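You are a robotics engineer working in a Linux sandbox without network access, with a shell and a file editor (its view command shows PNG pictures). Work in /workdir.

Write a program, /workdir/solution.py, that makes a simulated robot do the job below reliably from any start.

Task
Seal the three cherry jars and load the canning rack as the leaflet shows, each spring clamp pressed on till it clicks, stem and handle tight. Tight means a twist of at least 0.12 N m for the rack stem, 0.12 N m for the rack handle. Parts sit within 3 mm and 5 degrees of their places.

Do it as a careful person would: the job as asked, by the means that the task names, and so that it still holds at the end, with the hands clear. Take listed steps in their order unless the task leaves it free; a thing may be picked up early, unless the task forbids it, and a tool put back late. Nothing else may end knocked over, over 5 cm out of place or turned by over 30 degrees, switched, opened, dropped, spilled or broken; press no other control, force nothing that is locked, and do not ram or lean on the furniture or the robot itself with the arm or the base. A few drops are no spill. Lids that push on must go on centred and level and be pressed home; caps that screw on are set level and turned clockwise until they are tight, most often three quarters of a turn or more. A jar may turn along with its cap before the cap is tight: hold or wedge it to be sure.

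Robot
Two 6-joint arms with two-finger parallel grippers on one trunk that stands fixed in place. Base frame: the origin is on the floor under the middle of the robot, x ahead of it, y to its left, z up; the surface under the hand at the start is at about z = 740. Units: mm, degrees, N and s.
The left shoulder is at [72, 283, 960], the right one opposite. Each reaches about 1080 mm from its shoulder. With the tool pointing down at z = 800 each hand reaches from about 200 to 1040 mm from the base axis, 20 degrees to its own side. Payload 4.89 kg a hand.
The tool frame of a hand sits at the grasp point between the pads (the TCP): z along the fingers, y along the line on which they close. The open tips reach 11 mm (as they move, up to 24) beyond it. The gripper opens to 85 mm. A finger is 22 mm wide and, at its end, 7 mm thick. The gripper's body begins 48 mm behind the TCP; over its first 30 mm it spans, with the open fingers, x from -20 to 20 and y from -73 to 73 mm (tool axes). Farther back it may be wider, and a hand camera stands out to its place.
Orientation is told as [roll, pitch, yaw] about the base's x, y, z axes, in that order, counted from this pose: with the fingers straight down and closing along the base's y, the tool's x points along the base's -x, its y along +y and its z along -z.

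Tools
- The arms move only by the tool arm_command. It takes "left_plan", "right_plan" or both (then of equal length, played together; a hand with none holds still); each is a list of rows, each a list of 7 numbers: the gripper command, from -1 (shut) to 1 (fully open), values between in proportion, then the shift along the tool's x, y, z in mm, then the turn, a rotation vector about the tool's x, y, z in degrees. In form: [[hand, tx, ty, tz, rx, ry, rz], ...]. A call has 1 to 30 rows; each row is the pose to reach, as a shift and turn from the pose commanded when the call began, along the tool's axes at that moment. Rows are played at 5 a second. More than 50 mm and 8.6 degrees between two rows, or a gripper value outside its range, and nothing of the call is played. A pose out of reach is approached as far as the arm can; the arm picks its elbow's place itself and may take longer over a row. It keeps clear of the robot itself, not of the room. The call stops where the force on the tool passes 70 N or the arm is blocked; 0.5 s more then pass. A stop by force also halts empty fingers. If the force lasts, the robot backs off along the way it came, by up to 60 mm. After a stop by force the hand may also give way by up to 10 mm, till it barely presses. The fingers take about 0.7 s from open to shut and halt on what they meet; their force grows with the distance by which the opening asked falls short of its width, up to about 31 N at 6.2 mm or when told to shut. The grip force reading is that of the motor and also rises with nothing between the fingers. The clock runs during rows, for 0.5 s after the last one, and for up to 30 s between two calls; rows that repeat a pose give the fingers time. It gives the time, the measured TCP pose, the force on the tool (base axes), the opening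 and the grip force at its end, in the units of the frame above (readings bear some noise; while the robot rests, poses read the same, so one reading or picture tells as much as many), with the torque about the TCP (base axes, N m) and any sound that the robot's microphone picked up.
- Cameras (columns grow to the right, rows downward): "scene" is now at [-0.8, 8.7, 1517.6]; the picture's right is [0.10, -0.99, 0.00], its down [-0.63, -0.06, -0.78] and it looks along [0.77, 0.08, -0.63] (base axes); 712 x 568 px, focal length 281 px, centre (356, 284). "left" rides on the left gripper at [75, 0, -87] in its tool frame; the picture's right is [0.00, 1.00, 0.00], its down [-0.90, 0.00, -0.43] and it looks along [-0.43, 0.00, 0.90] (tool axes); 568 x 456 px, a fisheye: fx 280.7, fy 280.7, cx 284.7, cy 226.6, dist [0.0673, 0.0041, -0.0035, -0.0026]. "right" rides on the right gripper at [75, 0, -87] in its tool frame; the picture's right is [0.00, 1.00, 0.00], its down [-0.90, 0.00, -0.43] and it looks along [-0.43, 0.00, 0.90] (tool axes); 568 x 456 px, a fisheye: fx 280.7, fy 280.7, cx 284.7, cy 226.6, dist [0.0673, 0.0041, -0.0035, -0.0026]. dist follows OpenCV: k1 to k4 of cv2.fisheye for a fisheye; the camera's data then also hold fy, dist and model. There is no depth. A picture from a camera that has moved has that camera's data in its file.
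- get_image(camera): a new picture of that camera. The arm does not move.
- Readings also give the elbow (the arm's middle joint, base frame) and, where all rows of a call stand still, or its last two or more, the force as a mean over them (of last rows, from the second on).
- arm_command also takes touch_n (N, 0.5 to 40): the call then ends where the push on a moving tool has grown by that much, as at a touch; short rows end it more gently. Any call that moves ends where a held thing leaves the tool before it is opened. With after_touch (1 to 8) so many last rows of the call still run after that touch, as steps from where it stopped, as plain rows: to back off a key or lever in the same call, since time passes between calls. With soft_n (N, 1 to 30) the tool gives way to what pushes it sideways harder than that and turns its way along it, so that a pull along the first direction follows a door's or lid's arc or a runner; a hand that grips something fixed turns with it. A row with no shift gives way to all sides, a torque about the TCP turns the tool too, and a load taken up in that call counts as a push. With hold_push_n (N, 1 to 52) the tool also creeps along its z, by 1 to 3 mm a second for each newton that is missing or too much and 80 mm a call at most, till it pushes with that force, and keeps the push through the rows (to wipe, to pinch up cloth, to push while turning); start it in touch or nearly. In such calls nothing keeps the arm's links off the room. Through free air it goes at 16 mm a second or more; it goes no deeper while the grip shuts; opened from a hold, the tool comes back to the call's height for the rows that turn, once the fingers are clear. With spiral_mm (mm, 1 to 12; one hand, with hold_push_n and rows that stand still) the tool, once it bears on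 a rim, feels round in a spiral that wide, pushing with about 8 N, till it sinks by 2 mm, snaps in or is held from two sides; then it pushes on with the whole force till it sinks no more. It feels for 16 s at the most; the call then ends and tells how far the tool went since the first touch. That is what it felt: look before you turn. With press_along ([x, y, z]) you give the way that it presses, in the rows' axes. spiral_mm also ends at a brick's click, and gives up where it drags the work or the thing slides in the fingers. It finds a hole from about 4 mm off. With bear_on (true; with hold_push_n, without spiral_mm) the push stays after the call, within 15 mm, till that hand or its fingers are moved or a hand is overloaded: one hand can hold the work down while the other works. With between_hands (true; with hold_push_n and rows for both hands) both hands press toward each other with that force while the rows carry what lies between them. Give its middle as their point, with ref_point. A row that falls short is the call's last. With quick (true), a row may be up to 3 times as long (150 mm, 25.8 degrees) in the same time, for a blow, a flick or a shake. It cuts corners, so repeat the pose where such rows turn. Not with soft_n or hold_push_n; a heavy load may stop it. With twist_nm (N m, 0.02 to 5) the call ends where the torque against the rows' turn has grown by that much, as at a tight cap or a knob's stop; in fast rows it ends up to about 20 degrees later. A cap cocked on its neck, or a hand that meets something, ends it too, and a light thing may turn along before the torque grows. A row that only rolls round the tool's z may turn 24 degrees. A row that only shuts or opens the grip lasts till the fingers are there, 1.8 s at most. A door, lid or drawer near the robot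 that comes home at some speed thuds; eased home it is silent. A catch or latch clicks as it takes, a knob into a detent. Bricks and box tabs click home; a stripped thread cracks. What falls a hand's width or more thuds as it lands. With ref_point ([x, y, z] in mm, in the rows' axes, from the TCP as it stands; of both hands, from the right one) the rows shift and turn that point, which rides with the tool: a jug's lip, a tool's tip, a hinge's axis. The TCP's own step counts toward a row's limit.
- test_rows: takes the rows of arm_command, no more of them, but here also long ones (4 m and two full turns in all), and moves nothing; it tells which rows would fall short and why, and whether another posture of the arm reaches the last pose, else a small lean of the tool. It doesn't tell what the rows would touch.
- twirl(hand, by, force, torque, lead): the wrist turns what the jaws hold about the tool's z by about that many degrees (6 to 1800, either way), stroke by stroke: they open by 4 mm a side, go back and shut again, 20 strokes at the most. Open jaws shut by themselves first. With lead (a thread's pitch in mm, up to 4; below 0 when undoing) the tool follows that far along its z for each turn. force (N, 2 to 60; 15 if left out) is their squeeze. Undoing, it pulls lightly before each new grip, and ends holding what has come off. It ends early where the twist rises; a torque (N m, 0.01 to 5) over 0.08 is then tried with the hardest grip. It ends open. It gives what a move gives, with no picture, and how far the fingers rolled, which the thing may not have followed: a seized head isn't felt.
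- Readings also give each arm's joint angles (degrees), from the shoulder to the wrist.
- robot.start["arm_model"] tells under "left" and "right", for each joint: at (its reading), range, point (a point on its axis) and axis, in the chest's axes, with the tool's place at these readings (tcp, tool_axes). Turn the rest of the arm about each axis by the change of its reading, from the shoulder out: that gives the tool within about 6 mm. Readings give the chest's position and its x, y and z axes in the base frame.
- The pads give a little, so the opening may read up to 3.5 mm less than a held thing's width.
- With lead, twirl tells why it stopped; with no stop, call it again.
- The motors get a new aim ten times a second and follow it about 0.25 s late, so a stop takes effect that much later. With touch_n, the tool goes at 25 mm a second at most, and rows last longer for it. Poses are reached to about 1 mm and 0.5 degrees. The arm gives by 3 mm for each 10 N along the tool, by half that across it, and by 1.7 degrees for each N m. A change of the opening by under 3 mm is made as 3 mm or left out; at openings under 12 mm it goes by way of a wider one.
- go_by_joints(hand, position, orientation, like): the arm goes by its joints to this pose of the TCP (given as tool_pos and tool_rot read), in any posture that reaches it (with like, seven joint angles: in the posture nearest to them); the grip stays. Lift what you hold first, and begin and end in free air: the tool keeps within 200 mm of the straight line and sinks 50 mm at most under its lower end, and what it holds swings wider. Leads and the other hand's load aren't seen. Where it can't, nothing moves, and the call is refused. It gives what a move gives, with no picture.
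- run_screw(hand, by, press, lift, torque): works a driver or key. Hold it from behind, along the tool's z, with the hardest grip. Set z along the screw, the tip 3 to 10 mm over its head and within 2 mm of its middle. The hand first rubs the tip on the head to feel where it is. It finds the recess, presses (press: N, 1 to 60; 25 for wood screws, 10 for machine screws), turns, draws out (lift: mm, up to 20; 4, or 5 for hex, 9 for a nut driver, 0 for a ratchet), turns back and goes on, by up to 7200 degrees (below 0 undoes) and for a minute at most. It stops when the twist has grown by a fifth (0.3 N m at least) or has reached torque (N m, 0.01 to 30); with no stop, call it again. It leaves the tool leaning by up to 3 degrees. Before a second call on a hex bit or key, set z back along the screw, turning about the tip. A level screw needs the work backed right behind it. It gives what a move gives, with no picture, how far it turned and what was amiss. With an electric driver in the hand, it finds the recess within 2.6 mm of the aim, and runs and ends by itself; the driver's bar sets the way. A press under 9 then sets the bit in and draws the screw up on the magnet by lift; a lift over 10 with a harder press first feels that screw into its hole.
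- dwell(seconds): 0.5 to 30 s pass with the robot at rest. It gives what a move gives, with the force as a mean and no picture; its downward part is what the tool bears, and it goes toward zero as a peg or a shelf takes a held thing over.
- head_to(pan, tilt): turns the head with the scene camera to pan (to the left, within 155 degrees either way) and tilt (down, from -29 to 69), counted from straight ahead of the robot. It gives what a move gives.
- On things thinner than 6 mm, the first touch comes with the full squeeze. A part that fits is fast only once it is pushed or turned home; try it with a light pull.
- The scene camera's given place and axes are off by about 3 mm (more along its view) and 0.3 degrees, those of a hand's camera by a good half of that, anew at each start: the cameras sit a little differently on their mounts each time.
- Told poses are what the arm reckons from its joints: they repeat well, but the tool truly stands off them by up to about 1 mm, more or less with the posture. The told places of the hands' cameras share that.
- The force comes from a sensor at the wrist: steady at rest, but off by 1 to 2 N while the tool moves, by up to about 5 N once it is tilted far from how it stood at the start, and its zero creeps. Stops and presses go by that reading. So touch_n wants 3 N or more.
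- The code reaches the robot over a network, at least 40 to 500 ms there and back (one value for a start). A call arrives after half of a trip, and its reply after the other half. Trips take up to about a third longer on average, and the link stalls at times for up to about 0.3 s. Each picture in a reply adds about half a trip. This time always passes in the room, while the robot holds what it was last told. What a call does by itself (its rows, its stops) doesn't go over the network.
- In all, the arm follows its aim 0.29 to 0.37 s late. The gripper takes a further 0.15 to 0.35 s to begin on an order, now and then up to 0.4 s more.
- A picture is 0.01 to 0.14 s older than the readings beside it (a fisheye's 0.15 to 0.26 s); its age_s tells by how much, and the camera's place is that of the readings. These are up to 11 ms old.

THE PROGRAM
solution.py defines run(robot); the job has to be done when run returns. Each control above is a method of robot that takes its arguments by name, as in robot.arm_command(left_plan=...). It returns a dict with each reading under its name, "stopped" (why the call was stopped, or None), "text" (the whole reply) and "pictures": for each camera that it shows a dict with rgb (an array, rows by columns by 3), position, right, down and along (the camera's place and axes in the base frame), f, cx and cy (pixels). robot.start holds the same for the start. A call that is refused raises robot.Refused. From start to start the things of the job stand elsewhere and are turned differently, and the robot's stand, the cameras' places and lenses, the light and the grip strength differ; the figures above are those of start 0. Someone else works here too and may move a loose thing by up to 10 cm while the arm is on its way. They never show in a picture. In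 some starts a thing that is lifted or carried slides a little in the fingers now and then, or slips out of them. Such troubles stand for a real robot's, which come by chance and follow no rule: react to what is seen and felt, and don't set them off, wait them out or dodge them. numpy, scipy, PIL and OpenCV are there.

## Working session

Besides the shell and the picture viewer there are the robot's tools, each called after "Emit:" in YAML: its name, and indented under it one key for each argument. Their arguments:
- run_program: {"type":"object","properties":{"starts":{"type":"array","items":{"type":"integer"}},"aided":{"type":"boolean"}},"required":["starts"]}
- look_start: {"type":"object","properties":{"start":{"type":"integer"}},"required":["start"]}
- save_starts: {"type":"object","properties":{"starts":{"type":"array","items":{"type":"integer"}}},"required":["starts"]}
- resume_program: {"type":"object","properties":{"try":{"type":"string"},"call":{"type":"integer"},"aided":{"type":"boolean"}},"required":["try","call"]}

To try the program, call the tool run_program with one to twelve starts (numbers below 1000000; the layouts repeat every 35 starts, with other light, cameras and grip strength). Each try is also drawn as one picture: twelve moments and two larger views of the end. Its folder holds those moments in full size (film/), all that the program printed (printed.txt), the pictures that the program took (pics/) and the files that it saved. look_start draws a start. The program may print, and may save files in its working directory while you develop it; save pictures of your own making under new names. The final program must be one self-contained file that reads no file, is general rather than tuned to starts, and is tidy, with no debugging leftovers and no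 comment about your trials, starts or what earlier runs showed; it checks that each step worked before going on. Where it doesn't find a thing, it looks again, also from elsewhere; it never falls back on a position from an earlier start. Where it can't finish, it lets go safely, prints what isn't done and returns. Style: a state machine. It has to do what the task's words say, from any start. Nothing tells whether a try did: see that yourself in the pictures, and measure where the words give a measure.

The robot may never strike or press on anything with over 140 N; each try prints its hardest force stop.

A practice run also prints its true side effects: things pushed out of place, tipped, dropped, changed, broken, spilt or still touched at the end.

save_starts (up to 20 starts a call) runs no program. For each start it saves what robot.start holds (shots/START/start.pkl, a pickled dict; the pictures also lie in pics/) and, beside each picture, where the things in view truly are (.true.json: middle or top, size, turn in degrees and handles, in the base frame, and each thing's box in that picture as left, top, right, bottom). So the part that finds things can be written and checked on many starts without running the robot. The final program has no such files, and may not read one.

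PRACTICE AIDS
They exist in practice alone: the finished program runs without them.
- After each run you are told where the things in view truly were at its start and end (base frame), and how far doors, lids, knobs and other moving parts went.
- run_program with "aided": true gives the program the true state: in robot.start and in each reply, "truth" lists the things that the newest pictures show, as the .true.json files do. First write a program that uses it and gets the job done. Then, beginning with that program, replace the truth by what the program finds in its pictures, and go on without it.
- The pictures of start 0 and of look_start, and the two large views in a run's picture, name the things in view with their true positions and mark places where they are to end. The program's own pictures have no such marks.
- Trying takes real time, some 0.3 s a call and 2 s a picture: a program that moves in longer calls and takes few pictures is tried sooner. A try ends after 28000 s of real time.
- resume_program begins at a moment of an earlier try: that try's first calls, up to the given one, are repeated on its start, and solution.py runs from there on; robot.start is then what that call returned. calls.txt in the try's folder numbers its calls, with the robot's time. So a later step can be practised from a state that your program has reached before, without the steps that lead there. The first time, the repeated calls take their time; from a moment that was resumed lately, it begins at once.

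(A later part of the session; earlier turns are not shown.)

```bash
cd /workdir && cat src/80_job*
```

```text
# --------------------------------------------------------------------------- the job

class State(Enum):
    SURVEY = 'finding the things on the table'
    RACK = 'setting the rack within reach'
    CAMERAS = 'checking the cameras'
    STEM = 'setting the stem on the rack'
    STEM_TIGHT = 'screwing the stem tight'
    JARS = 'seating the jars'
    RINGS = 'laying the rings on'
    LIDS = 'putting the lids on'
    CLAMP = 'setting the clamps on'
    CLICK = 'pressing the clamps home'
    WHEEL = 'putting the wheel on'
    HANDLE = 'setting the handle on'
    HANDLE_TIGHT = 'screwing the handle tight'
    CHECK = 'checking the loaded rack'
    DONE = 'done'
    REVIEW = 'looking the rack over after a mishap'


@dataclass
class Fitting:
    """How a part goes into its place."""
    height: float       # of its foot over the rack's plate as it is let go
    rim: float          # how much higher it stops when it misses
    yaws: range         # how it may be turned on the rack
    peg: bool = False   # whether it must be felt to go onto a thread, rather than finding its own way
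    lean: float = 21    # how far the hand may lean


FITTINGS = {STEM: Fitting(10.5, 6.5, range(0, 360, 20), peg=True, lean=56),
            JAR: Fitting(0, 11.5, range(0, 360, 15)),
            RING: Fitting(66, 7.5, range(1)),
            LID: Fitting(68, 6, range(0, 360, 15)),
            CLAMP: Fitting(57, 21, range(90, 360, 180)),
            WHEEL: Fitting(91.5, 21.5, range(30, 360, 60), peg=True),
            HANDLE: Fitting(108, 5, range(0, 360, 20), peg=True, lean=1)}
SCREWED_HEIGHTS = {STEM: 5, HANDLE: 103.5}
# Where a part that meets a rim is tried next: along the pads, and across them.
FEELING_ROUND = 1.15 * np.array([(0, 0), (1, 0), (-1, 0), (0, 1), (0, -1), (2, 0), (-2, 0), (1, 1), (-1, -1), (1, -1),
                                 (-1, 1), (3, 0), (-3, 0), (0, 2), (0, -2), (2, 1), (-2, -1), (2, -1), (-2, 1)])
LOADING = {State.JARS: (JAR, 3), State.RINGS: (RING, 3), State.LIDS: (LID, 3), State.CLAMP: (CLAMP, 3),
           State.WHEEL: (WHEEL, 1), State.HANDLE: (HANDLE, 1)}
COVERS = {RING: LID, LID: CLAMP, WHEEL: HANDLE}     # parts that lie loose until another holds them down
YAW_LIMITS = {RING: 3, CLAMP: 4, WHEEL: 3}
SNUG, TIGHT, HARD = 0.1, 0.17, 0.3      # N m: the twist as a part seats, once it is tight, and at its thread's end
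TRIES = 8       # for each single step


class Job:
    """The state machine: each state does one step, checks it, and names the state that follows."""

    def __init__(self, robot):
        self.robot, self.bench = robot, Bench(robot)
        self.state, self.failures = State.SURVEY, Counter()
        self.clamps_home = self.clicks_before = 0
        self.steps = {State.SURVEY: self.survey, State.RACK: self.bring_rack, State.CAMERAS: self.check_cameras,
                      State.STEM: self.set_stem, State.STEM_TIGHT: self.screw_stem, State.JARS: self.seat_jar,
                      State.RINGS: self.lay_ring, State.LIDS: self.put_lid, State.CLAMP: self.set_clamp,
                      State.CLICK: self.press_clamp, State.WHEEL: self.put_wheel, State.HANDLE: self.set_handle,
                      State.HANDLE_TIGHT: self.screw_handle, State.CHECK: self.check, State.REVIEW: self.review}

    def run(self):
        while self.state is not State.DONE and self.failures[self.step] < TRIES:
            step = self.step
            if not self.attempt(self.advance):
                self.failures[step] += 1
                self.recover()
        if self.state is not State.DONE:
            states = list(State)
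            first = self.next_load() if self.state is State.REVIEW else self.state
            print('Not done:', ', '.join(state.value for state in states[states.index(first):states.index(State.DONE)]))
        for arm in self.bench.arms:
            self.attempt(self.bench.park, arm)

    @property
    def step(self):
        return self.state, len(self.bench.mounted)

    def advance(self):
        self.state = self.steps[self.state]()

    def attempt(self, action, *arguments):
        try:
            action(*arguments)
        except (Failed, self.robot.Refused) as trouble:
            print(f'While {self.state.value}: {trouble}.')
            return False
        return True

    def recover(self):
        """Puts down whatever the working hand holds, lifts the hand clear, and has the rack looked over."""
        arm = self.bench.active
        if arm and not (arm.load and arm.load.kind is not RACK and self.attempt(self.put_back, arm)):
            self.attempt(self.let_go, arm)
        if self.state is State.CAMERAS:
            self.state = State.RACK
        elif self.state in LOADING:
            self.state = State.REVIEW if self.uncovered() else self.next_load()

    def put_back(self, arm):
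        arm.move(arm.p + 30 * Z, step=10)
        ups = [Z, -Z] + sideways(arm.load)
        self.bench.put_aside(arm, min(ups, key=lambda up: angle_between(arm.load.R @ up, -Z) - 15 * up[2]))

    def let_go(self, arm):
        """Lowers the load onto whatever is under it, opens the fingers if they hold anything, and goes up."""
        if arm.load:
            arm.lost = arm.held.middle
            arm.feel_down(arm.p + (TABLE - 5 - arm.held.place(arm.load.kind.skin)[:, 2].min()) * Z, arm.R, 4, 5)
        if arm.width == 0 and arm.opening > 1:
            arm.jaws(min(OPEN, max(arm.opening + 10, 13)))
        arm.load = None
        arm.move(arm.within_reach(arm.p + 50 * Z, arm.R), step=12)

    def next_load(self):
        """The state that follows from what is on the rack."""
        counts = Counter(part.kind for part in self.bench.mounted)
        if counts[CLAMP] > self.clamps_home:
            return State.CLICK
        return next((state for state, (kind, count) in LOADING.items() if counts[kind] < count), State.HANDLE_TIGHT)

    def uncovered(self):
        """The parts on the rack that nothing holds down yet."""
        bench = self.bench
        return [part for kind, cover in COVERS.items() for part in bench.on_rack(kind)
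                if all(apart(part.p, other.p) > 25 for other in bench.on_rack(cover))]

    # ---- states

    def survey(self):
        bench = self.bench
        sides = [bench.sweep(arm) for arm in (bench.right, bench.left)]
        pictures = sides[0] + sides[1]
        boards = spot_boards(pictures)
        rack = spot_rack(pictures, (450, -250), (1050, 350))
        if not boards or not rack:
            raise Failed('the boards or the rack are not to be seen')
        bench.boards, bench.rack, bench.loose = boards, rack, []
        for side in sides:
            bench.take_stock(side)
        return State.RACK

    def bring_rack(self):
        """Sets the rack where both hands can stand upright over it, with one seat straight ahead."""
        bench = self.bench
        arm = min(bench.arms, key=lambda arm: apart(arm.base, bench.rack.p))
        bench.locate_rack(arm)
        middle = (bench.boards[0].p + bench.boards[1].p) / 2
        place = bench.free_place([middle + vec(-x, y, 0) for x in (220, 255, 290) for y in (0, -30, 30, -60, 60)], 150)
        goals = [posed(RACK, at_height(place, PLATE_TOP), yaw) for yaw in (0, 120, 240)]
        if apart(bench.rack.p, place) < 25 and abs(wrap(bench.rack.yaw, 120)) < 8:
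            return State.CAMERAS
        relief = bench.relief(without=bench.rack)
        usable = (grip for grip in grips(arm, bench.rack, relief) if best_goal(arm, grip.load, grip.hold, goals, relief))
        grip = next(usable, None)
        if grip is None:
            raise Failed('there is no room to take the rack')
        bench.hover(arm, grip)
        before = bench.rack
        if not bench.follow_rack([arm.picture()]):
            raise Failed('the rack is no longer where it was')
        grip.p += bench.rack.p - before.p
        bench.grasp(arm, grip)
        bench.rack = bench.touch_down(arm, goals)
        bench.release(arm)
        return State.RACK

    def check_cameras(self):
        for arm in self.bench.arms:
            self.bench.calibrate(arm)
        return State.STEM

    def set_stem(self):
        if not self.bench.on_rack(STEM):
            self.mount(self.bench.right, STEM)
        return State.STEM_TIGHT

    def screw_stem(self):
        return State.JARS if self.screw(self.bench.right, STEM, 60) else State.STEM

    def seat_jar(self):
        self.mount(self.bench.left, JAR)
        return self.next_load()

    def lay_ring(self):
        self.mount(self.bench.left, RING)
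        return self.next_load()

    def put_lid(self):
        self.mount(self.bench.left, LID)
        return self.next_load()

    def set_clamp(self):
        self.clicks_before = self.bench.right.clicks
        self.mount(self.bench.right, CLAMP)
        return State.CLICK

    def press_clamp(self):
        """Presses the newest clamp down with shut fingers until it clicks; one that will not is set on anew."""
        bench, arm = self.bench, self.bench.right
        if len(bench.on_rack(CLAMP)) == self.clamps_home:
            return State.CLAMP
        if arm.clicks == self.clicks_before:
            if self.failures[self.step]:
                self.confirm(arm, [], anew=self.failures[self.step] % 2 == 0)
            self.press(arm, bench.on_rack(CLAMP)[-1])
        self.clamps_home += 1
        return self.next_load()

    def put_wheel(self):
        self.mount(self.bench.right, WHEEL)
        return State.HANDLE

    def set_handle(self):
        self.mount(self.bench.right, HANDLE)
        return State.HANDLE_TIGHT

    def screw_handle(self):
        return State.CHECK if self.screw(self.bench.right, HANDLE, 36) else State.HANDLE

    def check(self):
        bench = self.bench
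        pictures = bench.locate_rack(bench.right)
        wheel, = bench.on_rack(WHEEL)
        offset = spoke_offset(wheel, pictures)
        print('All is done.' if abs(offset) <= 5 else f'Not done: the wheel has turned by {offset:.0f} degrees.')
        return State.DONE

    def review(self):
        """Finds what was lost, and sees that nothing was knocked out of its place; what was, is put on anew."""
        bench, arm = self.bench, self.bench.active
        kind, _ = LOADING.get(self.next_load(), (None, 0))
        if kind in STOCK[arm.side] and bench.missing(arm, kind):
            bench.search(arm, kind)
        pictures = bench.look_round(arm, bench.rack.p, 45, 3, 250)
        if not bench.follow_rack(pictures):
            pictures = bench.locate_rack(arm)
        for part in self.uncovered():
            hidden = any(apart(part.middle, thing.middle) < 35 for thing in bench.loose)
            if not hidden and not self.sits(arm, part, pictures):
                print(f'A {part.kind.name} has been knocked out of its place.')
        return self.next_load()

    # ---- fitting parts

    def next_seat(self, kind):
        """The number of the first seat that has no part of a kind."""
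        parts, seats = self.bench.on_rack(kind), self.bench.rack.place(SEATS)
        return next(k for k, seat in enumerate(seats) if all(apart(part.p, seat) > 25 for part in parts))

    def goals(self, kind):
        """The poses that the next part of a kind may have: on the stem, in a seat, or on that seat's jar."""
        bench, fitting = self.bench, FITTINGS[kind]
        seat = self.next_seat(kind)
        place = bench.rack.p if fitting.peg else bench.rack.place(SEATS[seat]) if kind is JAR else bench.on_rack(JAR)[seat].p
        outward = 120 * seat if kind is RING else 0
        return [Thing(kind, at_height(place, PLATE_TOP + fitting.height), bench.rack.R @ turn(Z, outward + yaw))
                for yaw in fitting.yaws]

    def mount(self, arm, kind):
        """Fetches a part, lowers it into its place, lets go, and sees that it sits there."""
        bench = self.bench
        if bench.missing(arm, kind):
            bench.search(arm, kind)
        pictures = bench.locate_rack(arm)
        if kind in SCREWED_HEIGHTS and self.stands_on_thread(kind):
            return
        bench.fetch(arm, kind, self.goals(kind), FITTINGS[kind].lean, self.failures[self.step])
        for tries in (5, len(FEELING_ROUND), len(FEELING_ROUND))[:3 if kind is STEM else 2]:
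            goal = self.aim(arm, kind, pictures)
            if self.insert(arm, goal, tries):
                bench.release(arm)
                bench.note_mounted(goal)
                self.confirm(arm, [arm.picture()])
                return
            arm.move(arm.p + 35 * Z, step=12)
            pictures = []
            if kind is STEM:
                bench.measure_stem(arm)
        if kind is LID:     # it looks the same either way up, but stands too high when it is upside down
            arm.load = arm.load.moved(0, turn(Y, 180))
        raise Failed(f'the {kind.name} does not go into its place')

    def stands_on_thread(self, kind):
        """Whether a loose screw part stands about in its place. It then counts as on, as the rack might lift with it."""
        bench, place = self.bench, self.goals(kind)[0].p
        for part in bench.loose:
            if part.kind is kind and part.tilt < 15 and np.linalg.norm(part.p - place) < 11:
                bench.loose.remove(part)
                bench.note_mounted(Thing(kind, place, turn(Z, part.yaw)))
                return True
        return False

    def aim(self, arm, kind, pictures):
        """Brings the load over its place, and returns that place as seen from there and in earlier pictures of the rack."""
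        bench = self.bench
        for again in (not pictures, True):
            if again:
                pictures = bench.locate_rack(arm)
            goals = self.goals(kind)
            goal = best_goal(arm, arm.load, arm.hold, goals, bench.relief())
            if goal is None:
                raise Failed(f'there is no room to fit the {kind.name}')
            p, R = tool_for(arm.load, goal)
            p = p + (FITTINGS[kind].rim + 18) * Z
            if again or bench.come_to_rack(arm, p, R):
                bench.travel(arm, p, R, rest=2)
                pictures = pictures + [arm.picture()]
                if shows_rack(pictures[-1], bench.rack) and bench.follow_rack(pictures):
                    break
        if kind in (RING, LID, CLAMP):
            bench.note_mounted(fit(bench.on_rack(JAR)[self.next_seat(kind)], pictures, (1, 1, 0.05, 0.1, 0.1, 0.1), 4))
        return self.goals(kind)[goals.index(goal)]

    def insert(self, arm, goal, tries):
        """Lowers the load into its place, trying a little beside where it meets a rim. Tells whether it is in.

        A part that has slid in the fingers touches early everywhere, but still least early in its place.
        """
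        fitting = FITTINGS[goal.kind]
        p, R = tool_for(arm.load, goal)
        places = p + FEELING_ROUND[:tries] @ np.array([np.cross(R[:, 1], Z), R[:, 1]])
        arm.move(at_height(p, arm.p[2]), R)
        if arm.feel_down(p + (fitting.rim + 11) * Z, R, 5, 5):
            return False
        gaps = []
        for place in places:
            gaps.append(self.probe(arm, place, R, fitting.rim))
            if gaps[-1] is None or gaps[-1] < fitting.rim / 2:
                return gaps[-1] is not None
            if np.ptp(gaps) > 0.6 * fitting.rim:
                break
        if (fitting.peg or goal.kind is LID) and np.ptp(gaps) <= 0.6 * fitting.rim:
            return False
        gap = gaps[-1] if gaps[-1] < min(gaps) + 1 else self.probe(arm, places[np.argmin(gaps)], R, fitting.rim)
        return gap is not None and gap < min(gaps) + 2

    def probe(self, arm, p, R, rim):
        """Lowers the tool onto a pose from clear above the rim. Returns how early it touched, or None if it did not."""
        if arm.p[2] < p[2] + rim + 8:
            arm.move(at_height(arm.p, min(arm.p[2] + rim + 3, p[2] + rim + 11)), step=10)
        arm.line_up(at_height(p, arm.p[2]), R)
        return arm.p[2] - p[2] if arm.feel_down(p - 5 * Z, R) else None

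    def confirm(self, arm, pictures, anew=False):
        """Sees that the newest part sits in its place."""
        bench = self.bench
        pictures = pictures + [bench.look(arm, bench.on_rack()[-1].middle)]
        if not bench.follow_rack(pictures):
            pictures = bench.locate_rack(arm)
        part = bench.on_rack()[-1]
        if not self.sits(arm, part, pictures, anew):
            raise Failed(f'the {part.kind.name} does not sit right')

    def sits(self, arm, part, pictures, anew=False):
        """Whether pictures show a part in its place. One that is not, or is to be set anew, counts as loose again."""
        bench = self.bench
        spun = [part.moved(0, turn(Z, angle)) for angle in ((0, 20, 40) if part.kind is STEM else (0,))]
        seated = max((fit(guess, pictures, (1, 1, 1, 0.1, 0.1, 3), 4) for guess in spun), key=score_of)
        askew = [part.moved(4 * Z, turn(heading(angle), 12)) for angle in range(0, 360, 90)]
        if part.kind in (RING, WHEEL):
            askew += [part.moved(0, turn(Z, angle)) for angle in (-24, -12, 12, 24)]
        seen = max((fit(guess, pictures, (5, 5, 5, 10, 10, 10), 8) for guess in [part] + askew), key=score_of)
        turned = abs(wrap(seen.yaw - part.yaw, 60 if part.kind is WHEEL else 360)) > YAW_LIMITS.get(part.kind, 180)
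        shifted_off = np.linalg.norm(seen.middle - part.middle) > 4 or seen.tilt > 7
        if max(seen.score, seated.score) < 0.85:
            arm.lost = part.middle
        elif anew or turned or shifted_off and seen.score > 1.15 * seated.score:
            bench.loose.append(seen)
        else:
            if part.kind is CLAMP:
                bench.note_mounted(part.moved(0.5 * at_height(seated.p - part.p, 0)))
            elif part.kind is STEM:
                bench.note_mounted(Thing(STEM, part.p, seated.R))
            return True
        bench.note_unmounted(part)
        return False

    def press(self, arm, clamp):
        self.bench.set_jaws(arm, 0)
        R = min((tool_axes(clamp.yaw + angle) for angle in (0, 180)), key=lambda R: abs(arm.roll(clamp.p, R)))
        p = clamp.place(30.5 * Z) + tip_reach(0) * Z
        self.bench.travel(arm, p, R)
        arm.line_up(at_height(p, arm.p[2]), R, 0.6)
        if not arm.feel_down(p - 6 * Z, R):
            raise Failed('the fingers do not find the clamp')
        for force in (36, 51):
            if arm.clicks == self.clicks_before:
                arm.press(force)
        arm.move(arm.p + 40 * Z, step=10)
        if arm.clicks == self.clicks_before:
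            raise Failed('the clamp does not click')

    def screw(self, arm, kind, period):
        """Turns a part clockwise, stroke by stroke, until it is tight. False if it is no longer in its place."""
        bench = self.bench
        if not bench.on_rack(kind):
            return False
        if self.failures[self.step]:
            self.confirm(arm, [])
        part, = bench.on_rack(kind)
        hold = kind.holds[0]
        p = part.place(vec(*hold.point)) + (tip_reach(hold.width) - hold.depths[0]) * Z
        yaw = part.yaw
        bench.set_jaws(arm, hold.opening)
        for stroke in range(16):
            start = min((tool_axes(yaw + angle) for angle in range(0, 360, period)),
                        key=lambda R: (arm.roll(p, R) + 166) % 360)
            if stroke == 0:
                bench.travel(arm, p, start)
                if arm.feel_down(p, start, 4, 5):
                    raise Failed(f'the fingers met something on their way to the {kind.name}')
            else:
                arm.move(p, start)
            arm.line_up(p, start, 0.5)
            idle = arm.moment[2]
            arm.jaws(0)
            if abs(arm.opening - hold.width) > 4:
                raise Failed(f'the fingers did not close on the {kind.name}')
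            on_corners = arm.opening > hold.width + 1.2
            if on_corners and (kind is STEM or stroke < 3):
                yaw += 0.35 * period
            elif self.wind(arm) and self.tighten(arm, idle):
                arm.hold = hold
                bench.release(arm)
                bench.note_mounted(Thing(kind, at_height(part.p, PLATE_TOP + SCREWED_HEIGHTS[kind]), part.R))
                return True
            else:
                yaw = bearing(-arm.R[:, 0])
            arm.jaws(hold.opening)
        raise Failed(f'the {kind.name} does not get tight')

    def wind(self, arm):
        """Makes one stroke of the wrist, pressing the rack down so that it stays. Tells whether the part seated."""
        half = (120 - arm.roll(arm.p, arm.R)) / 2
        for _ in range(2):
            arm.play([(np.zeros(3), angle * Z) for angle in np.linspace(0, half, 31)[1:]], hold_push_n=12, twist_nm=SNUG)
            if 'torque' in arm.stopped:
                return True
        return False

    def tighten(self, arm, idle):
        """Turns on in small steps. Tells whether the twist jumped at the thread's end, or stayed high as something slid."""
        twists = []
        for _ in range(25):
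            arm.play([STILL] + [(np.zeros(3), 2 * Z)] * 3, hold_push_n=12)
            twists.append(arm.moment[2] - idle)
            if twists[-1] > HARD or sum(twist > TIGHT for twist in twists) > 9:
                return True
        return False


def run(robot):
    Job(robot).run()
```

```bash
cd /workdir && cat src/10_head* src/20_arm* && diff src_v6/60_plan.py src/60_plan.py; diff src_v6/45_parts.py src/45_parts.py; cat dev/r.py; cat dev/t53.py
```

```text
"""Seal three cherry jars and load the canning rack.

Lengths are in mm, angles in degrees, forces in N, all in the robot's base frame.
"""
import math
from collections import Counter
from dataclasses import dataclass, field
from enum import Enum
from functools import lru_cache
from itertools import product

import cv2
import numpy as np
from scipy.optimize import least_squares, linprog
from scipy.spatial.transform import Rotation

# --------------------------------------------------------------------------- geometry

X, Y, Z = np.eye(3)
FINGERS_DOWN = np.diag([-1.0, 1.0, -1.0])


def vec(*values):
    return np.array(values, float)


def unit(v):
    return v / (np.linalg.norm(v, axis=-1, keepdims=True) + 1e-12)


def heading(angle):
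    """The level unit vector at this angle from the base's x."""
    return vec(math.cos(math.radians(angle)), math.sin(math.radians(angle)), 0)


def bearing(v):
    return math.degrees(math.atan2(v[1], v[0]))


def wrap(angle, period=360):
    return (angle + period / 2) % period - period / 2


def at_height(p, z):
    return vec(p[0], p[1], z)


def apart(p, q):
    """The level distance between two points."""
    return math.hypot(p[0] - q[0], p[1] - q[1])


def turn(axis, angle):
    return Rotation.from_rotvec(np.asarray(axis, float) * angle, degrees=True).as_matrix()


def turn_vector(R):
    return Rotation.from_matrix(R).as_rotvec(degrees=True)


def angle_between(a, b):
    return math.degrees(math.acos(np.clip(unit(a) @ unit(b), -1, 1)))


def angle_apart(R, Q):
    """The angle of the rotation between two orientations."""
    return math.degrees(math.acos(np.clip((np.sum(R * Q) - 1) / 2, -1, 1)))


def swing(a, b):
    """The shortest rotation that takes direction a to direction b."""
    return turn(unit(np.cross(a, b)), angle_between(a, b))


def tool_axes(yaw, lean=0.0, toward=0.0):
    """Fingers down at this yaw, then leant so that they point toward that bearing."""
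    return turn(heading(toward - 90), lean) @ turn(Z, yaw) @ FINGERS_DOWN


class Failed(Exception):
    """A step did not work out; the state machine decides what to try next."""


# --------------------------------------------------------------------------- arms

CAMERA_ON_TOOL = vec(75, 0, -87)
ROLL_LIMIT = 172
OPEN = 85
STILL = np.zeros(3), np.zeros(3)


def tip_reach(opening):
    """How far the fingertips reach beyond the TCP."""
    return float(np.interp(opening, [0, 22, 40, 60, 75, 85], [24.3, 24, 22.3, 18.8, 14.6, 11]))


class Arm:
    """One arm: its kinematics, straight moves, gripper and camera."""

    def __init__(self, robot, side):
        self.robot, self.side = robot, side
        self.sign = 1 if side == 'left' else -1
        self.base = vec(60, 420 * self.sign, 960)
        self.lens = np.zeros(6)
        self.load = self.hold = None     # what the hand holds, in the tool's frame, and by which hold
        self.lost = None                 # where it last lost a part from its fingers or from sight
        self.width, self.clicks = OPEN, 0
        self.read(robot.start)

    def read(self, reply):
        def value(name):
            return np.array(reply[f'{self.side}_{name}'], float)
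        self.p = value('tool_pos')
        self.R = Rotation.from_euler('xyz', value('tool_rot'), degrees=True).as_matrix() @ FINGERS_DOWN
        self.force, self.moment = value('contact_force'), value('moment')
        self.opening = float(value('opening'))
        self.stopped = reply.get('stopped') or ''
        self.clicks += 'snap' in reply.get('text', '').partition('heard')[2]

    def wrist(self, p, along):
        """The first wrist joint's place, the arm's span to it, and the axis of the second."""
        centre = p - 242 * along - self.base
        azimuth = bearing(centre) + self.sign * math.degrees(math.asin(min(1, 134 / math.hypot(*centre[:2]))))
        axis = unit(np.cross(along, heading(azimuth + 90)))
        joint = centre - 100 * axis
        return joint + self.base, math.hypot(joint @ heading(azimuth), joint[2]), axis

    def roll(self, p, R):
        axis = self.wrist(p, R[:, 2])[2]
        return math.degrees(math.atan2(axis @ R[:, 1], -axis @ R[:, 0]))

    def with_roll(self, p, along, roll):
        axis = self.wrist(p, along)[2]
        return np.column_stack([-axis, np.cross(axis, along), along]) @ turn(Z, roll)

    def reaches(self, p, R, spare=0.0):
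        joint, span, _ = self.wrist(p, R[:, 2])
        return (260 < span < 808 - spare and joint[2] > TABLE + 100
                and abs(self.roll(p, R)) < ROLL_LIMIT - spare / 4)

    def within_reach(self, p, R):
        """A point, drawn toward the arm's base as far as it takes for the tool to reach it."""
        inward = unit(at_height(self.base - p, 0))
        return next((q for q in p + np.outer(range(0, 150, 5), inward) if self.reaches(q, R)), p)

    def play(self, poses, **options):
        """Plays rows given as (shift, turn vector) in the tool's axes."""
        grip = float(np.clip(self.width / 42.5 - 1, -1, 1))
        rows = [[grip, *map(float, shift), *map(float, spin)] for shift, spin in poses]
        self.read(self.robot.arm_command(**{f'{self.side}_plan': rows}, **options))
        if self.load and 'left the tool' in self.stopped:
            name, self.lost, self.load = self.load.kind.name, self.held.middle, None
            raise Failed(f'the {name} slipped out of the fingers')

    def line(self, start, end, step):
        """Poses along the straight line between two poses, on which the wrist rolls within its range."""
        rolls = self.roll(*start), self.roll(*end)
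        tilt = turn_vector(swing(start[1][:, 2], end[1][:, 2]))
        count = max(1, math.ceil(np.linalg.norm(end[0] - start[0]) / step))
        while True:
            poses = [start]
            for t in np.arange(1, count + 1) / count:
                q = start[0] + t * (end[0] - start[0])
                poses.append((q, self.with_roll(q, turn(tilt, t) @ start[1][:, 2], np.interp(t, [0, 1], rolls))))
            widest = max(angle_apart(a[1], b[1]) for a, b in zip(poses, poses[1:]))
            if widest < 8.3:
                return poses[1:]
            count = math.ceil(count * widest / 8.2)

    def glide(self, p, R=None, step=45, rest=0, **options):
        """Goes straight to a pose. Returns False if a stop ended the move."""
        R = self.R if R is None else R
        for _ in range(8):
            poses = self.line((self.p, self.R), (p, R), step)
            last = len(poses) <= 20
            poses = poses[:20] + [poses[-1]] * (rest if last else 0)
            self.play([(self.R.T @ (q - self.p), turn_vector(self.R.T @ Q)) for q, Q in poses], **options)
            if self.stopped:
                return False
            if np.linalg.norm(poses[-1][0] - self.p) > 25:
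                break
            if last:
                return True
        raise Failed(f'the {self.side} arm does not reach {np.round(p)}')

    def move(self, p, R=None, **options):
        """Goes straight to a pose through free air."""
        R = self.R if R is None else R
        if not (self.glide(p, R, **options) or self.may_go_on(p, R) and self.glide(p, R, **options)):
            raise Failed(f'the {self.side} arm was stopped: {self.stopped}')

    def may_go_on(self, p, R):
        """Whether a stop was harmless: the arm lagged near full stretch, or empty fingers left what they had touched."""
        lags = 'blocked' in self.stopped and np.linalg.norm(p - self.p) < 10 and angle_apart(self.R, R) < 15
        return (lags or 'left the tool' in self.stopped) and np.linalg.norm(self.force) < 12

    def line_up(self, p, R, tolerance=0.35):
        """Nudges the tool until it stands right over a point, as the joints stick a little."""
        for _ in range(10):
            if apart(self.p, p) < tolerance and angle_apart(self.R, R) < 0.7:
                break
            self.move(self.p + 0.7 * (p - self.p), R if angle_apart(self.R, R) > 0.5 else None)

    def feel_down(self, p, R, step=2.0, force=4.0):
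        """Goes down to a pose, and tells whether a touch ended that."""
        return not self.glide(p, R, step, touch_n=force)

    def press(self, force):
        """Presses down, drawing back a little because the arm stretches under the load."""
        back = -0.08 * force * unit(at_height(self.p - self.base, 0)) @ self.R
        self.play([(share * back, np.zeros(3)) for share in np.minimum(np.arange(1, 13) / 5, 1)], hold_push_n=force)

    def jaws(self, width):
        self.width = width
        if width > 0:
            self.load = None
        self.play([STILL] * 2)

    def picture(self):
        return Picture(self.robot.get_image(camera=self.side)['pictures'][self.side], self)

    @property
    def held(self):
        return self.load.carried_by(self.p, self.R)


103a104,110
> def rides_up(thing, point, R):
>     """Whether fingers at the level of a thin part would ride up over it, as they do unless a corner of each leads."""
>     along_pads = np.cross(R[:, 1], thing.R[:, 2])
>     slant = R[:, 2] @ along_pads
>     return abs(slant) < 0.15 or slant * (point - thing.middle) @ along_pads < -1
> 
> 
117c124,125
<                 for aside, (shallower, depth) in product(hold.asides, enumerate(hold.depths)):
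---
>                 depths = hold.depths[:1] if hold.gropes and rides_up(held, point, R) else hold.depths
>                 for aside, (shallower, depth) in product(hold.asides, enumerate(depths)):
32c32
<     groping = dict(depths=(4.5, -0.3, -2.5, -5), gap=6, lean=12, gropes=True)
---
>     groping = dict(depths=(4.5, -0.3, -2.5, -5), gap=6, lean=20, gropes=True)
import glob,types,time,pickle,os,sys
for f in sorted(glob.glob('/workdir/src/[1-7]*.py')): exec(compile(open(f).read(),f,'exec'))
from data import save
np.set_printoptions(precision=1,suppress=True,linewidth=200)
K={k.name:k for k in(JAR,RING,LID,CLAMP,WHEEL,HANDLE,STEM,RACK)}
def fake_arm(side,p=None,R=None,opening=85):
    a=Arm.__new__(Arm); a.side=side; a.sign=1 if side=='left' else -1; a.base=vec(60,420*a.sign,960); a.lens=np.zeros(6)
    a.load=a.hold=None; a.p=vec(700,-200,900) if p is None else p; a.R=tool_axes(0) if R is None else R; a.opening=a.width=opening; return a
class rp:
    def __init__(s,run): s.D=pickle.load(open(glob.glob('/workdir/runs/%s/pics.pkl'%run)[0],'rb'))
    def __len__(s): return len(s.D)
    def __getitem__(s,n):
        d=s.D[n]; a=fake_arm(d['side'],d['p'],d['R'],d['opening']); a.lens=d['lens']
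        P=Picture(dict(d['data'],rgb=cv2.imdecode(d['png'],1)),a); P.truth=d['truth']; P.call=d['call']; P.n=n
        P.held=d['held'] and Thing(K[d['held'][0]],*d['held'][1:]); return P
def ck(run,call=None):
    C=pickle.load(open(glob.glob('/workdir/runs/%s/ck.pkl'%run)[0],'rb')); c=C[max(k for k in C if call is None or k<=call)]
    u=lambda L:[Thing(K[n],p,R) for n,p,R,*_ in L]
    b=Bench.__new__(Bench); b.arms=b.left,b.right=fake_arm('left'),fake_arm('right')
    b.boards=[Thing(k,p,R) for k,(n,p,R,*_) in zip((BOARD,PARTS_BOARD),c['boards'])]; b.rack=c['rack'] and u(c['rack'])[0]; b.loose=u(c['loose']); b.mounted=u(c['mounted']); b.blocked=[]; b.misgrips=Counter(); b.rounds=0; return b
def overlay(thing,p,half=50,size=200,draw=True,more=()):
    uv=p.project(thing.middle); h=half*p.focal[0]/np.linalg.norm(thing.middle-p.position); k=size/2/h
    im=cv2.warpAffine(p.rgb,np.array([[1/k,0,uv[0]-h],[0,1/k,uv[1]-h]]),(size,size),flags=cv2.INTER_CUBIC|cv2.WARP_INVERSE_MAP)
    for t in [thing,*more]:
      c=edge_candidates(t,p,3) if draw else None
      if c:
        g=(c[3]*np.exp(-.5*(c[2]/c[4])**2)).max(1)
        for q,v in zip((p.project(c[0])-uv+h)*k,g): cv2.circle(im,(int(round(q[0])),int(round(q[1]))),1 if size>260 else 0,(0,255,0) if v>.3 else (0,80,255),-1)
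    cv2.putText(im,'#%d %.2f t%d'%(getattr(p,'n',0),thing.score,thing.tilt),(2,11),0,.4,(255,0,255),1)
    return im
def d_(t): return 'None' if t is None else '%s %s t%.0f y%.0f s%.2f'%(t.kind.name,t.p,t.tilt,t.yaw,t.score)
import json
_CT=np.array([[0,1,0],[-0.90,0,-0.43],[-0.43,0,0.90]]); _u,_,_v=np.linalg.svd(_CT); _CT=_u@_v
def fp(run,n,arm,opening=85):
    """picture n of a final-build run"""
    f=glob.glob('/workdir/runs/%s/pics/%03d_%s.png'%(run,n,arm.side))[0]; d=json.load(open(f[:-3]+'json'))
    A=np.array([d['right'],d['down'],d['along']]); arm.R=A.T@_CT; arm.p=np.array(d['position'])-arm.R@CAMERA_ON_TOOL; arm.opening=opening
    P=Picture(dict(d,rgb=cv2.imread(f)[...,::-1].copy()),arm); P.n=n; P.p,P.R=arm.p,arm.R; return P
exec(open('r.py').read())
b=ck('032_start140',400); a=b.left; b.loose=[t for t in b.loose if t.kind is not RING]
print([m.kind.name for m in b.mounted])
goal=[Thing(RING,at_height(b.on_rack(JAR)[k].p,PLATE_TOP+66),b.rack.R@turn(Z,120*k)) for k in range(3)]
bd=b.boards[0]
cases=[Thing(RING,vec(570,355,740),turn(Z,y)) for y in range(0,360,60)]+[Thing(RING,vec(570,355,742),turn(Z,40)@turn(X,180)),Thing(RING,bd.place(vec(0,0,16)),turn(Z,180))]
cases+=[settle(Thing(RING,bd.place(vec(-100+dx,dy,20)),turn(Z,y)),b.ground()) for dx,dy,y in((0,17,180),(0,22,140),(3,-25,90),(0,25,-90),(10,0,180))]
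for t in cases:
    b.loose.append(t); out=[]
    for g in goal:
        try:
            gr,up=b.plan(a,t,[g],21); out.append('h%d lean %.0f rel %.0f further %.1f %s'%(RING.holds.index(gr.hold),angle_between(gr.R[:,2],-Z),math.degrees(math.asin(gr.R[:,2]@t.R[:,0])),gr.further,'' if up is None else 'ASIDE'))
        except Failed as e: out.append('FAIL')
    b.loose.pop(); print(d_(t),out)
t=cases[0]; print([(RING.holds.index(g.hold),round(angle_between(g.R[:,2],-Z)),round(g.cost)) for g in grips(a,t,b.relief())][:14])
```

```bash
cd /workdir && cat lg.sh; ls runs | tail -30; grep -n "RINGS" runs/038_start161/log.txt | head; awk '/== RINGS/{f=1} f' runs/038_start161/log.txt | cut -c1-220 | head -90
```

```text
#!/bin/bash
# lg.sh RUN FROM TO [grep -v pattern]
awk -v a=$2 -v b=$3 '$1>=a && $1<=b' runs/$1/log.txt | grep -v "${4:-push 12\|push 25}" | sed 's/stopped in row [0-9]* //; s/; the comm.*//' | cut -c1-140
032_start147
032_start148
033_start149
033_start150
033_start151
033_start152
033_start153
033_start154
033_start155
033_start156
033_start157
033_start158
033_start159
033_start160
034_start140
035_start140
036_start152
037_start152
038_start161
038_start162
038_start163
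038_start164
038_start165
038_start166
038_start167
038_start168
038_start169
038_start170
038_start171
038_start172
98: 345 == RINGS t 675
103: 360 == RINGS t 703
110: 387 == RINGS t 754
117: 414 == RINGS t 805
124: 441 == RINGS t 852
131: 468 == RINGS t 904
138: 495 == RINGS t 949
145: 523 == RINGS t 996
 345 == RINGS t 675
 352  seen #68 ring [724.8 254.3 756. ] t0 y179 s1.45
 355  seen #69 ring [724.6 254.2 756. ] t0 y180 s1.41
 355 GRASP ring hold 0 lean 20 cost 18 roll -3
 359 PRINT While laying the rings on: the fingers did not close on the ring. op 0.0 [673.1 254.4 778.8]
 360 == RINGS t 703
 369 find #70-73 ring 1 132@724,254,756
 373  seen #75 ring [724.7 254.3 756. ] t0 y180 s1.30
 379  seen #77 ring [824.7 254.2 756. ] t0 y180 s1.44
 382  seen #78 ring [824.4 254.1 756. ] t0 y180 s1.42
 382 GRASP ring hold 0 lean 20 cost 18 roll -2
 386 PRINT While laying the rings on: the fingers did not close on the ring. op 0.0 [772.2 254.3 779.6]
 387 == RINGS t 754
 396 find #79-82 ring 1 139@824,253,756
 400  seen #84 ring [824.6 254.2 756. ] t0 y180 s1.35
 406  seen #86 ring [924.8 254.2 756. ] t0 y180 s1.56
 409  seen #87 ring [924.7 254.1 756. ] t0 y180 s1.68
 409 GRASP ring hold 0 lean 20 cost 18 roll -2
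 413 PRINT While laying the rings on: the fingers did not close on the ring. op 0.0 [873.3 254.9 779.3]
 414 == RINGS t 805
 423 find #88-91 ring 1 155@924,254,756
 427  seen #93 ring [924.8 254.5 756. ] t0 y180 s1.52
 433  seen #95 ring [724.5 253.9 756. ] t0 y180 s1.32
 436  seen #96 ring [724.4 254.  756. ] t0 y179 s1.41
 436 GRASP ring hold 0 lean 20 cost 18 roll -3
 440 PRINT While laying the rings on: the fingers did not close on the ring. op 0.0 [672.5 254.1 778.6]
 441 == RINGS t 852
 450 find #97-100 ring 1 131@724,254,756
 454  seen #102 ring [724.8 254.4 756. ] t0 y180 s1.25
 460  seen #104 ring [824.8 254.  756. ] t0 y180 s1.38
 463  seen #105 ring [824.6 254.  756. ] t0 y180 s1.47
 463 GRASP ring hold 0 lean 20 cost 18 roll -2
 467 PRINT While laying the rings on: the fingers did not close on the ring. op 0.0 [773.1 254.6 779. ]
 468 == RINGS t 904
 477 find #106-109 ring 1 141@824,253,756
 481  seen #111 ring [824.5 254.7 756. ] t0 y180 s1.35
 487  seen #113 ring [924.8 254.1 756. ] t0 y180 s1.55
 490  seen #114 ring [924.5 254.1 756. ] t0 y180 s1.60
 490 GRASP ring hold 0 lean 20 cost 18 roll -2
 494 PRINT While laying the rings on: the fingers did not close on the ring. op 0.0 [872.9 253.8 778.8]
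 495 == RINGS t 949
 504 find #115-118 ring 1 157@924,254,756
 508  seen #120 ring [924.5 253.9 756. ] t0 y180 s1.63
 514  seen #122 ring [724.9 254.  756. ] t0 y179 s1.35
 517  seen #123 ring [724.6 254.1 756. ] t0 y180 s1.36
 517 GRASP ring hold 0 lean 20 cost 18 roll -3
 522 PRINT While laying the rings on: the fingers did not close on the ring. op 0.0 [673.2 254.5 778.7]
 523 == RINGS t 996
 532 find #124-127 ring 1 140@724,254,756
 536  seen #129 ring [724.6 254.2 756. ] t0 y180 s1.32
 542  seen #131 ring [824.8 254.1 756. ] t0 y180 s1.43
 545  seen #132 ring [824.5 254.  756. ] t0 y180 s1.46
 545 GRASP ring hold 0 lean 20 cost 18 roll -2
 549 PRINT While laying the rings on: the fingers did not close on the ring. op 0.0 [773.2 254.2 778.8]
 550 PRINT Not done: laying the rings on, putting the lids on, setting the clamps on, pressing the clamps home, putting the wheel on, setting the handle on, screwing the handle tight, checking the loaded rack op 0.0 [773
 552 END t 1045 pics 133 cpu 178
```

```bash
cd /workdir && for r in runs/038_start16[46] runs/032_start13[78]; do echo $r; grep -h -i "plan.*ring\|ring.*hold" $r/log.txt | cut -c1-200 | head -12; done
```

```text
runs/038_start164
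 333 GRASP ring hold 0 lean 0 cost 12 roll 7
 365 GRASP ring hold 0 lean 0 cost 12 roll 5
 402 GRASP ring hold 0 lean 0 cost 12 roll 5
runs/038_start166
 367 GRASP ring hold 0 lean 0 cost 12 roll 15
 402 GRASP ring hold 0 lean 0 cost 12 roll 13
 452 GRASP ring hold 0 lean 0 cost 12 roll -169
runs/032_start137
 318 GRASP ring hold 0 lean 0 cost 12 roll 15
 348 GRASP ring hold 0 lean 0 cost 12 roll 14
 379 GRASP ring hold 0 lean 0 cost 12 roll 12
runs/032_start138
 321 GRASP ring hold 0 lean 6 cost 19 roll 2
 352 GRASP ring hold 0 lean 0 cost 16 roll 2
 394 GRASP ring hold 0 lean 0 cost 16 roll 2
```

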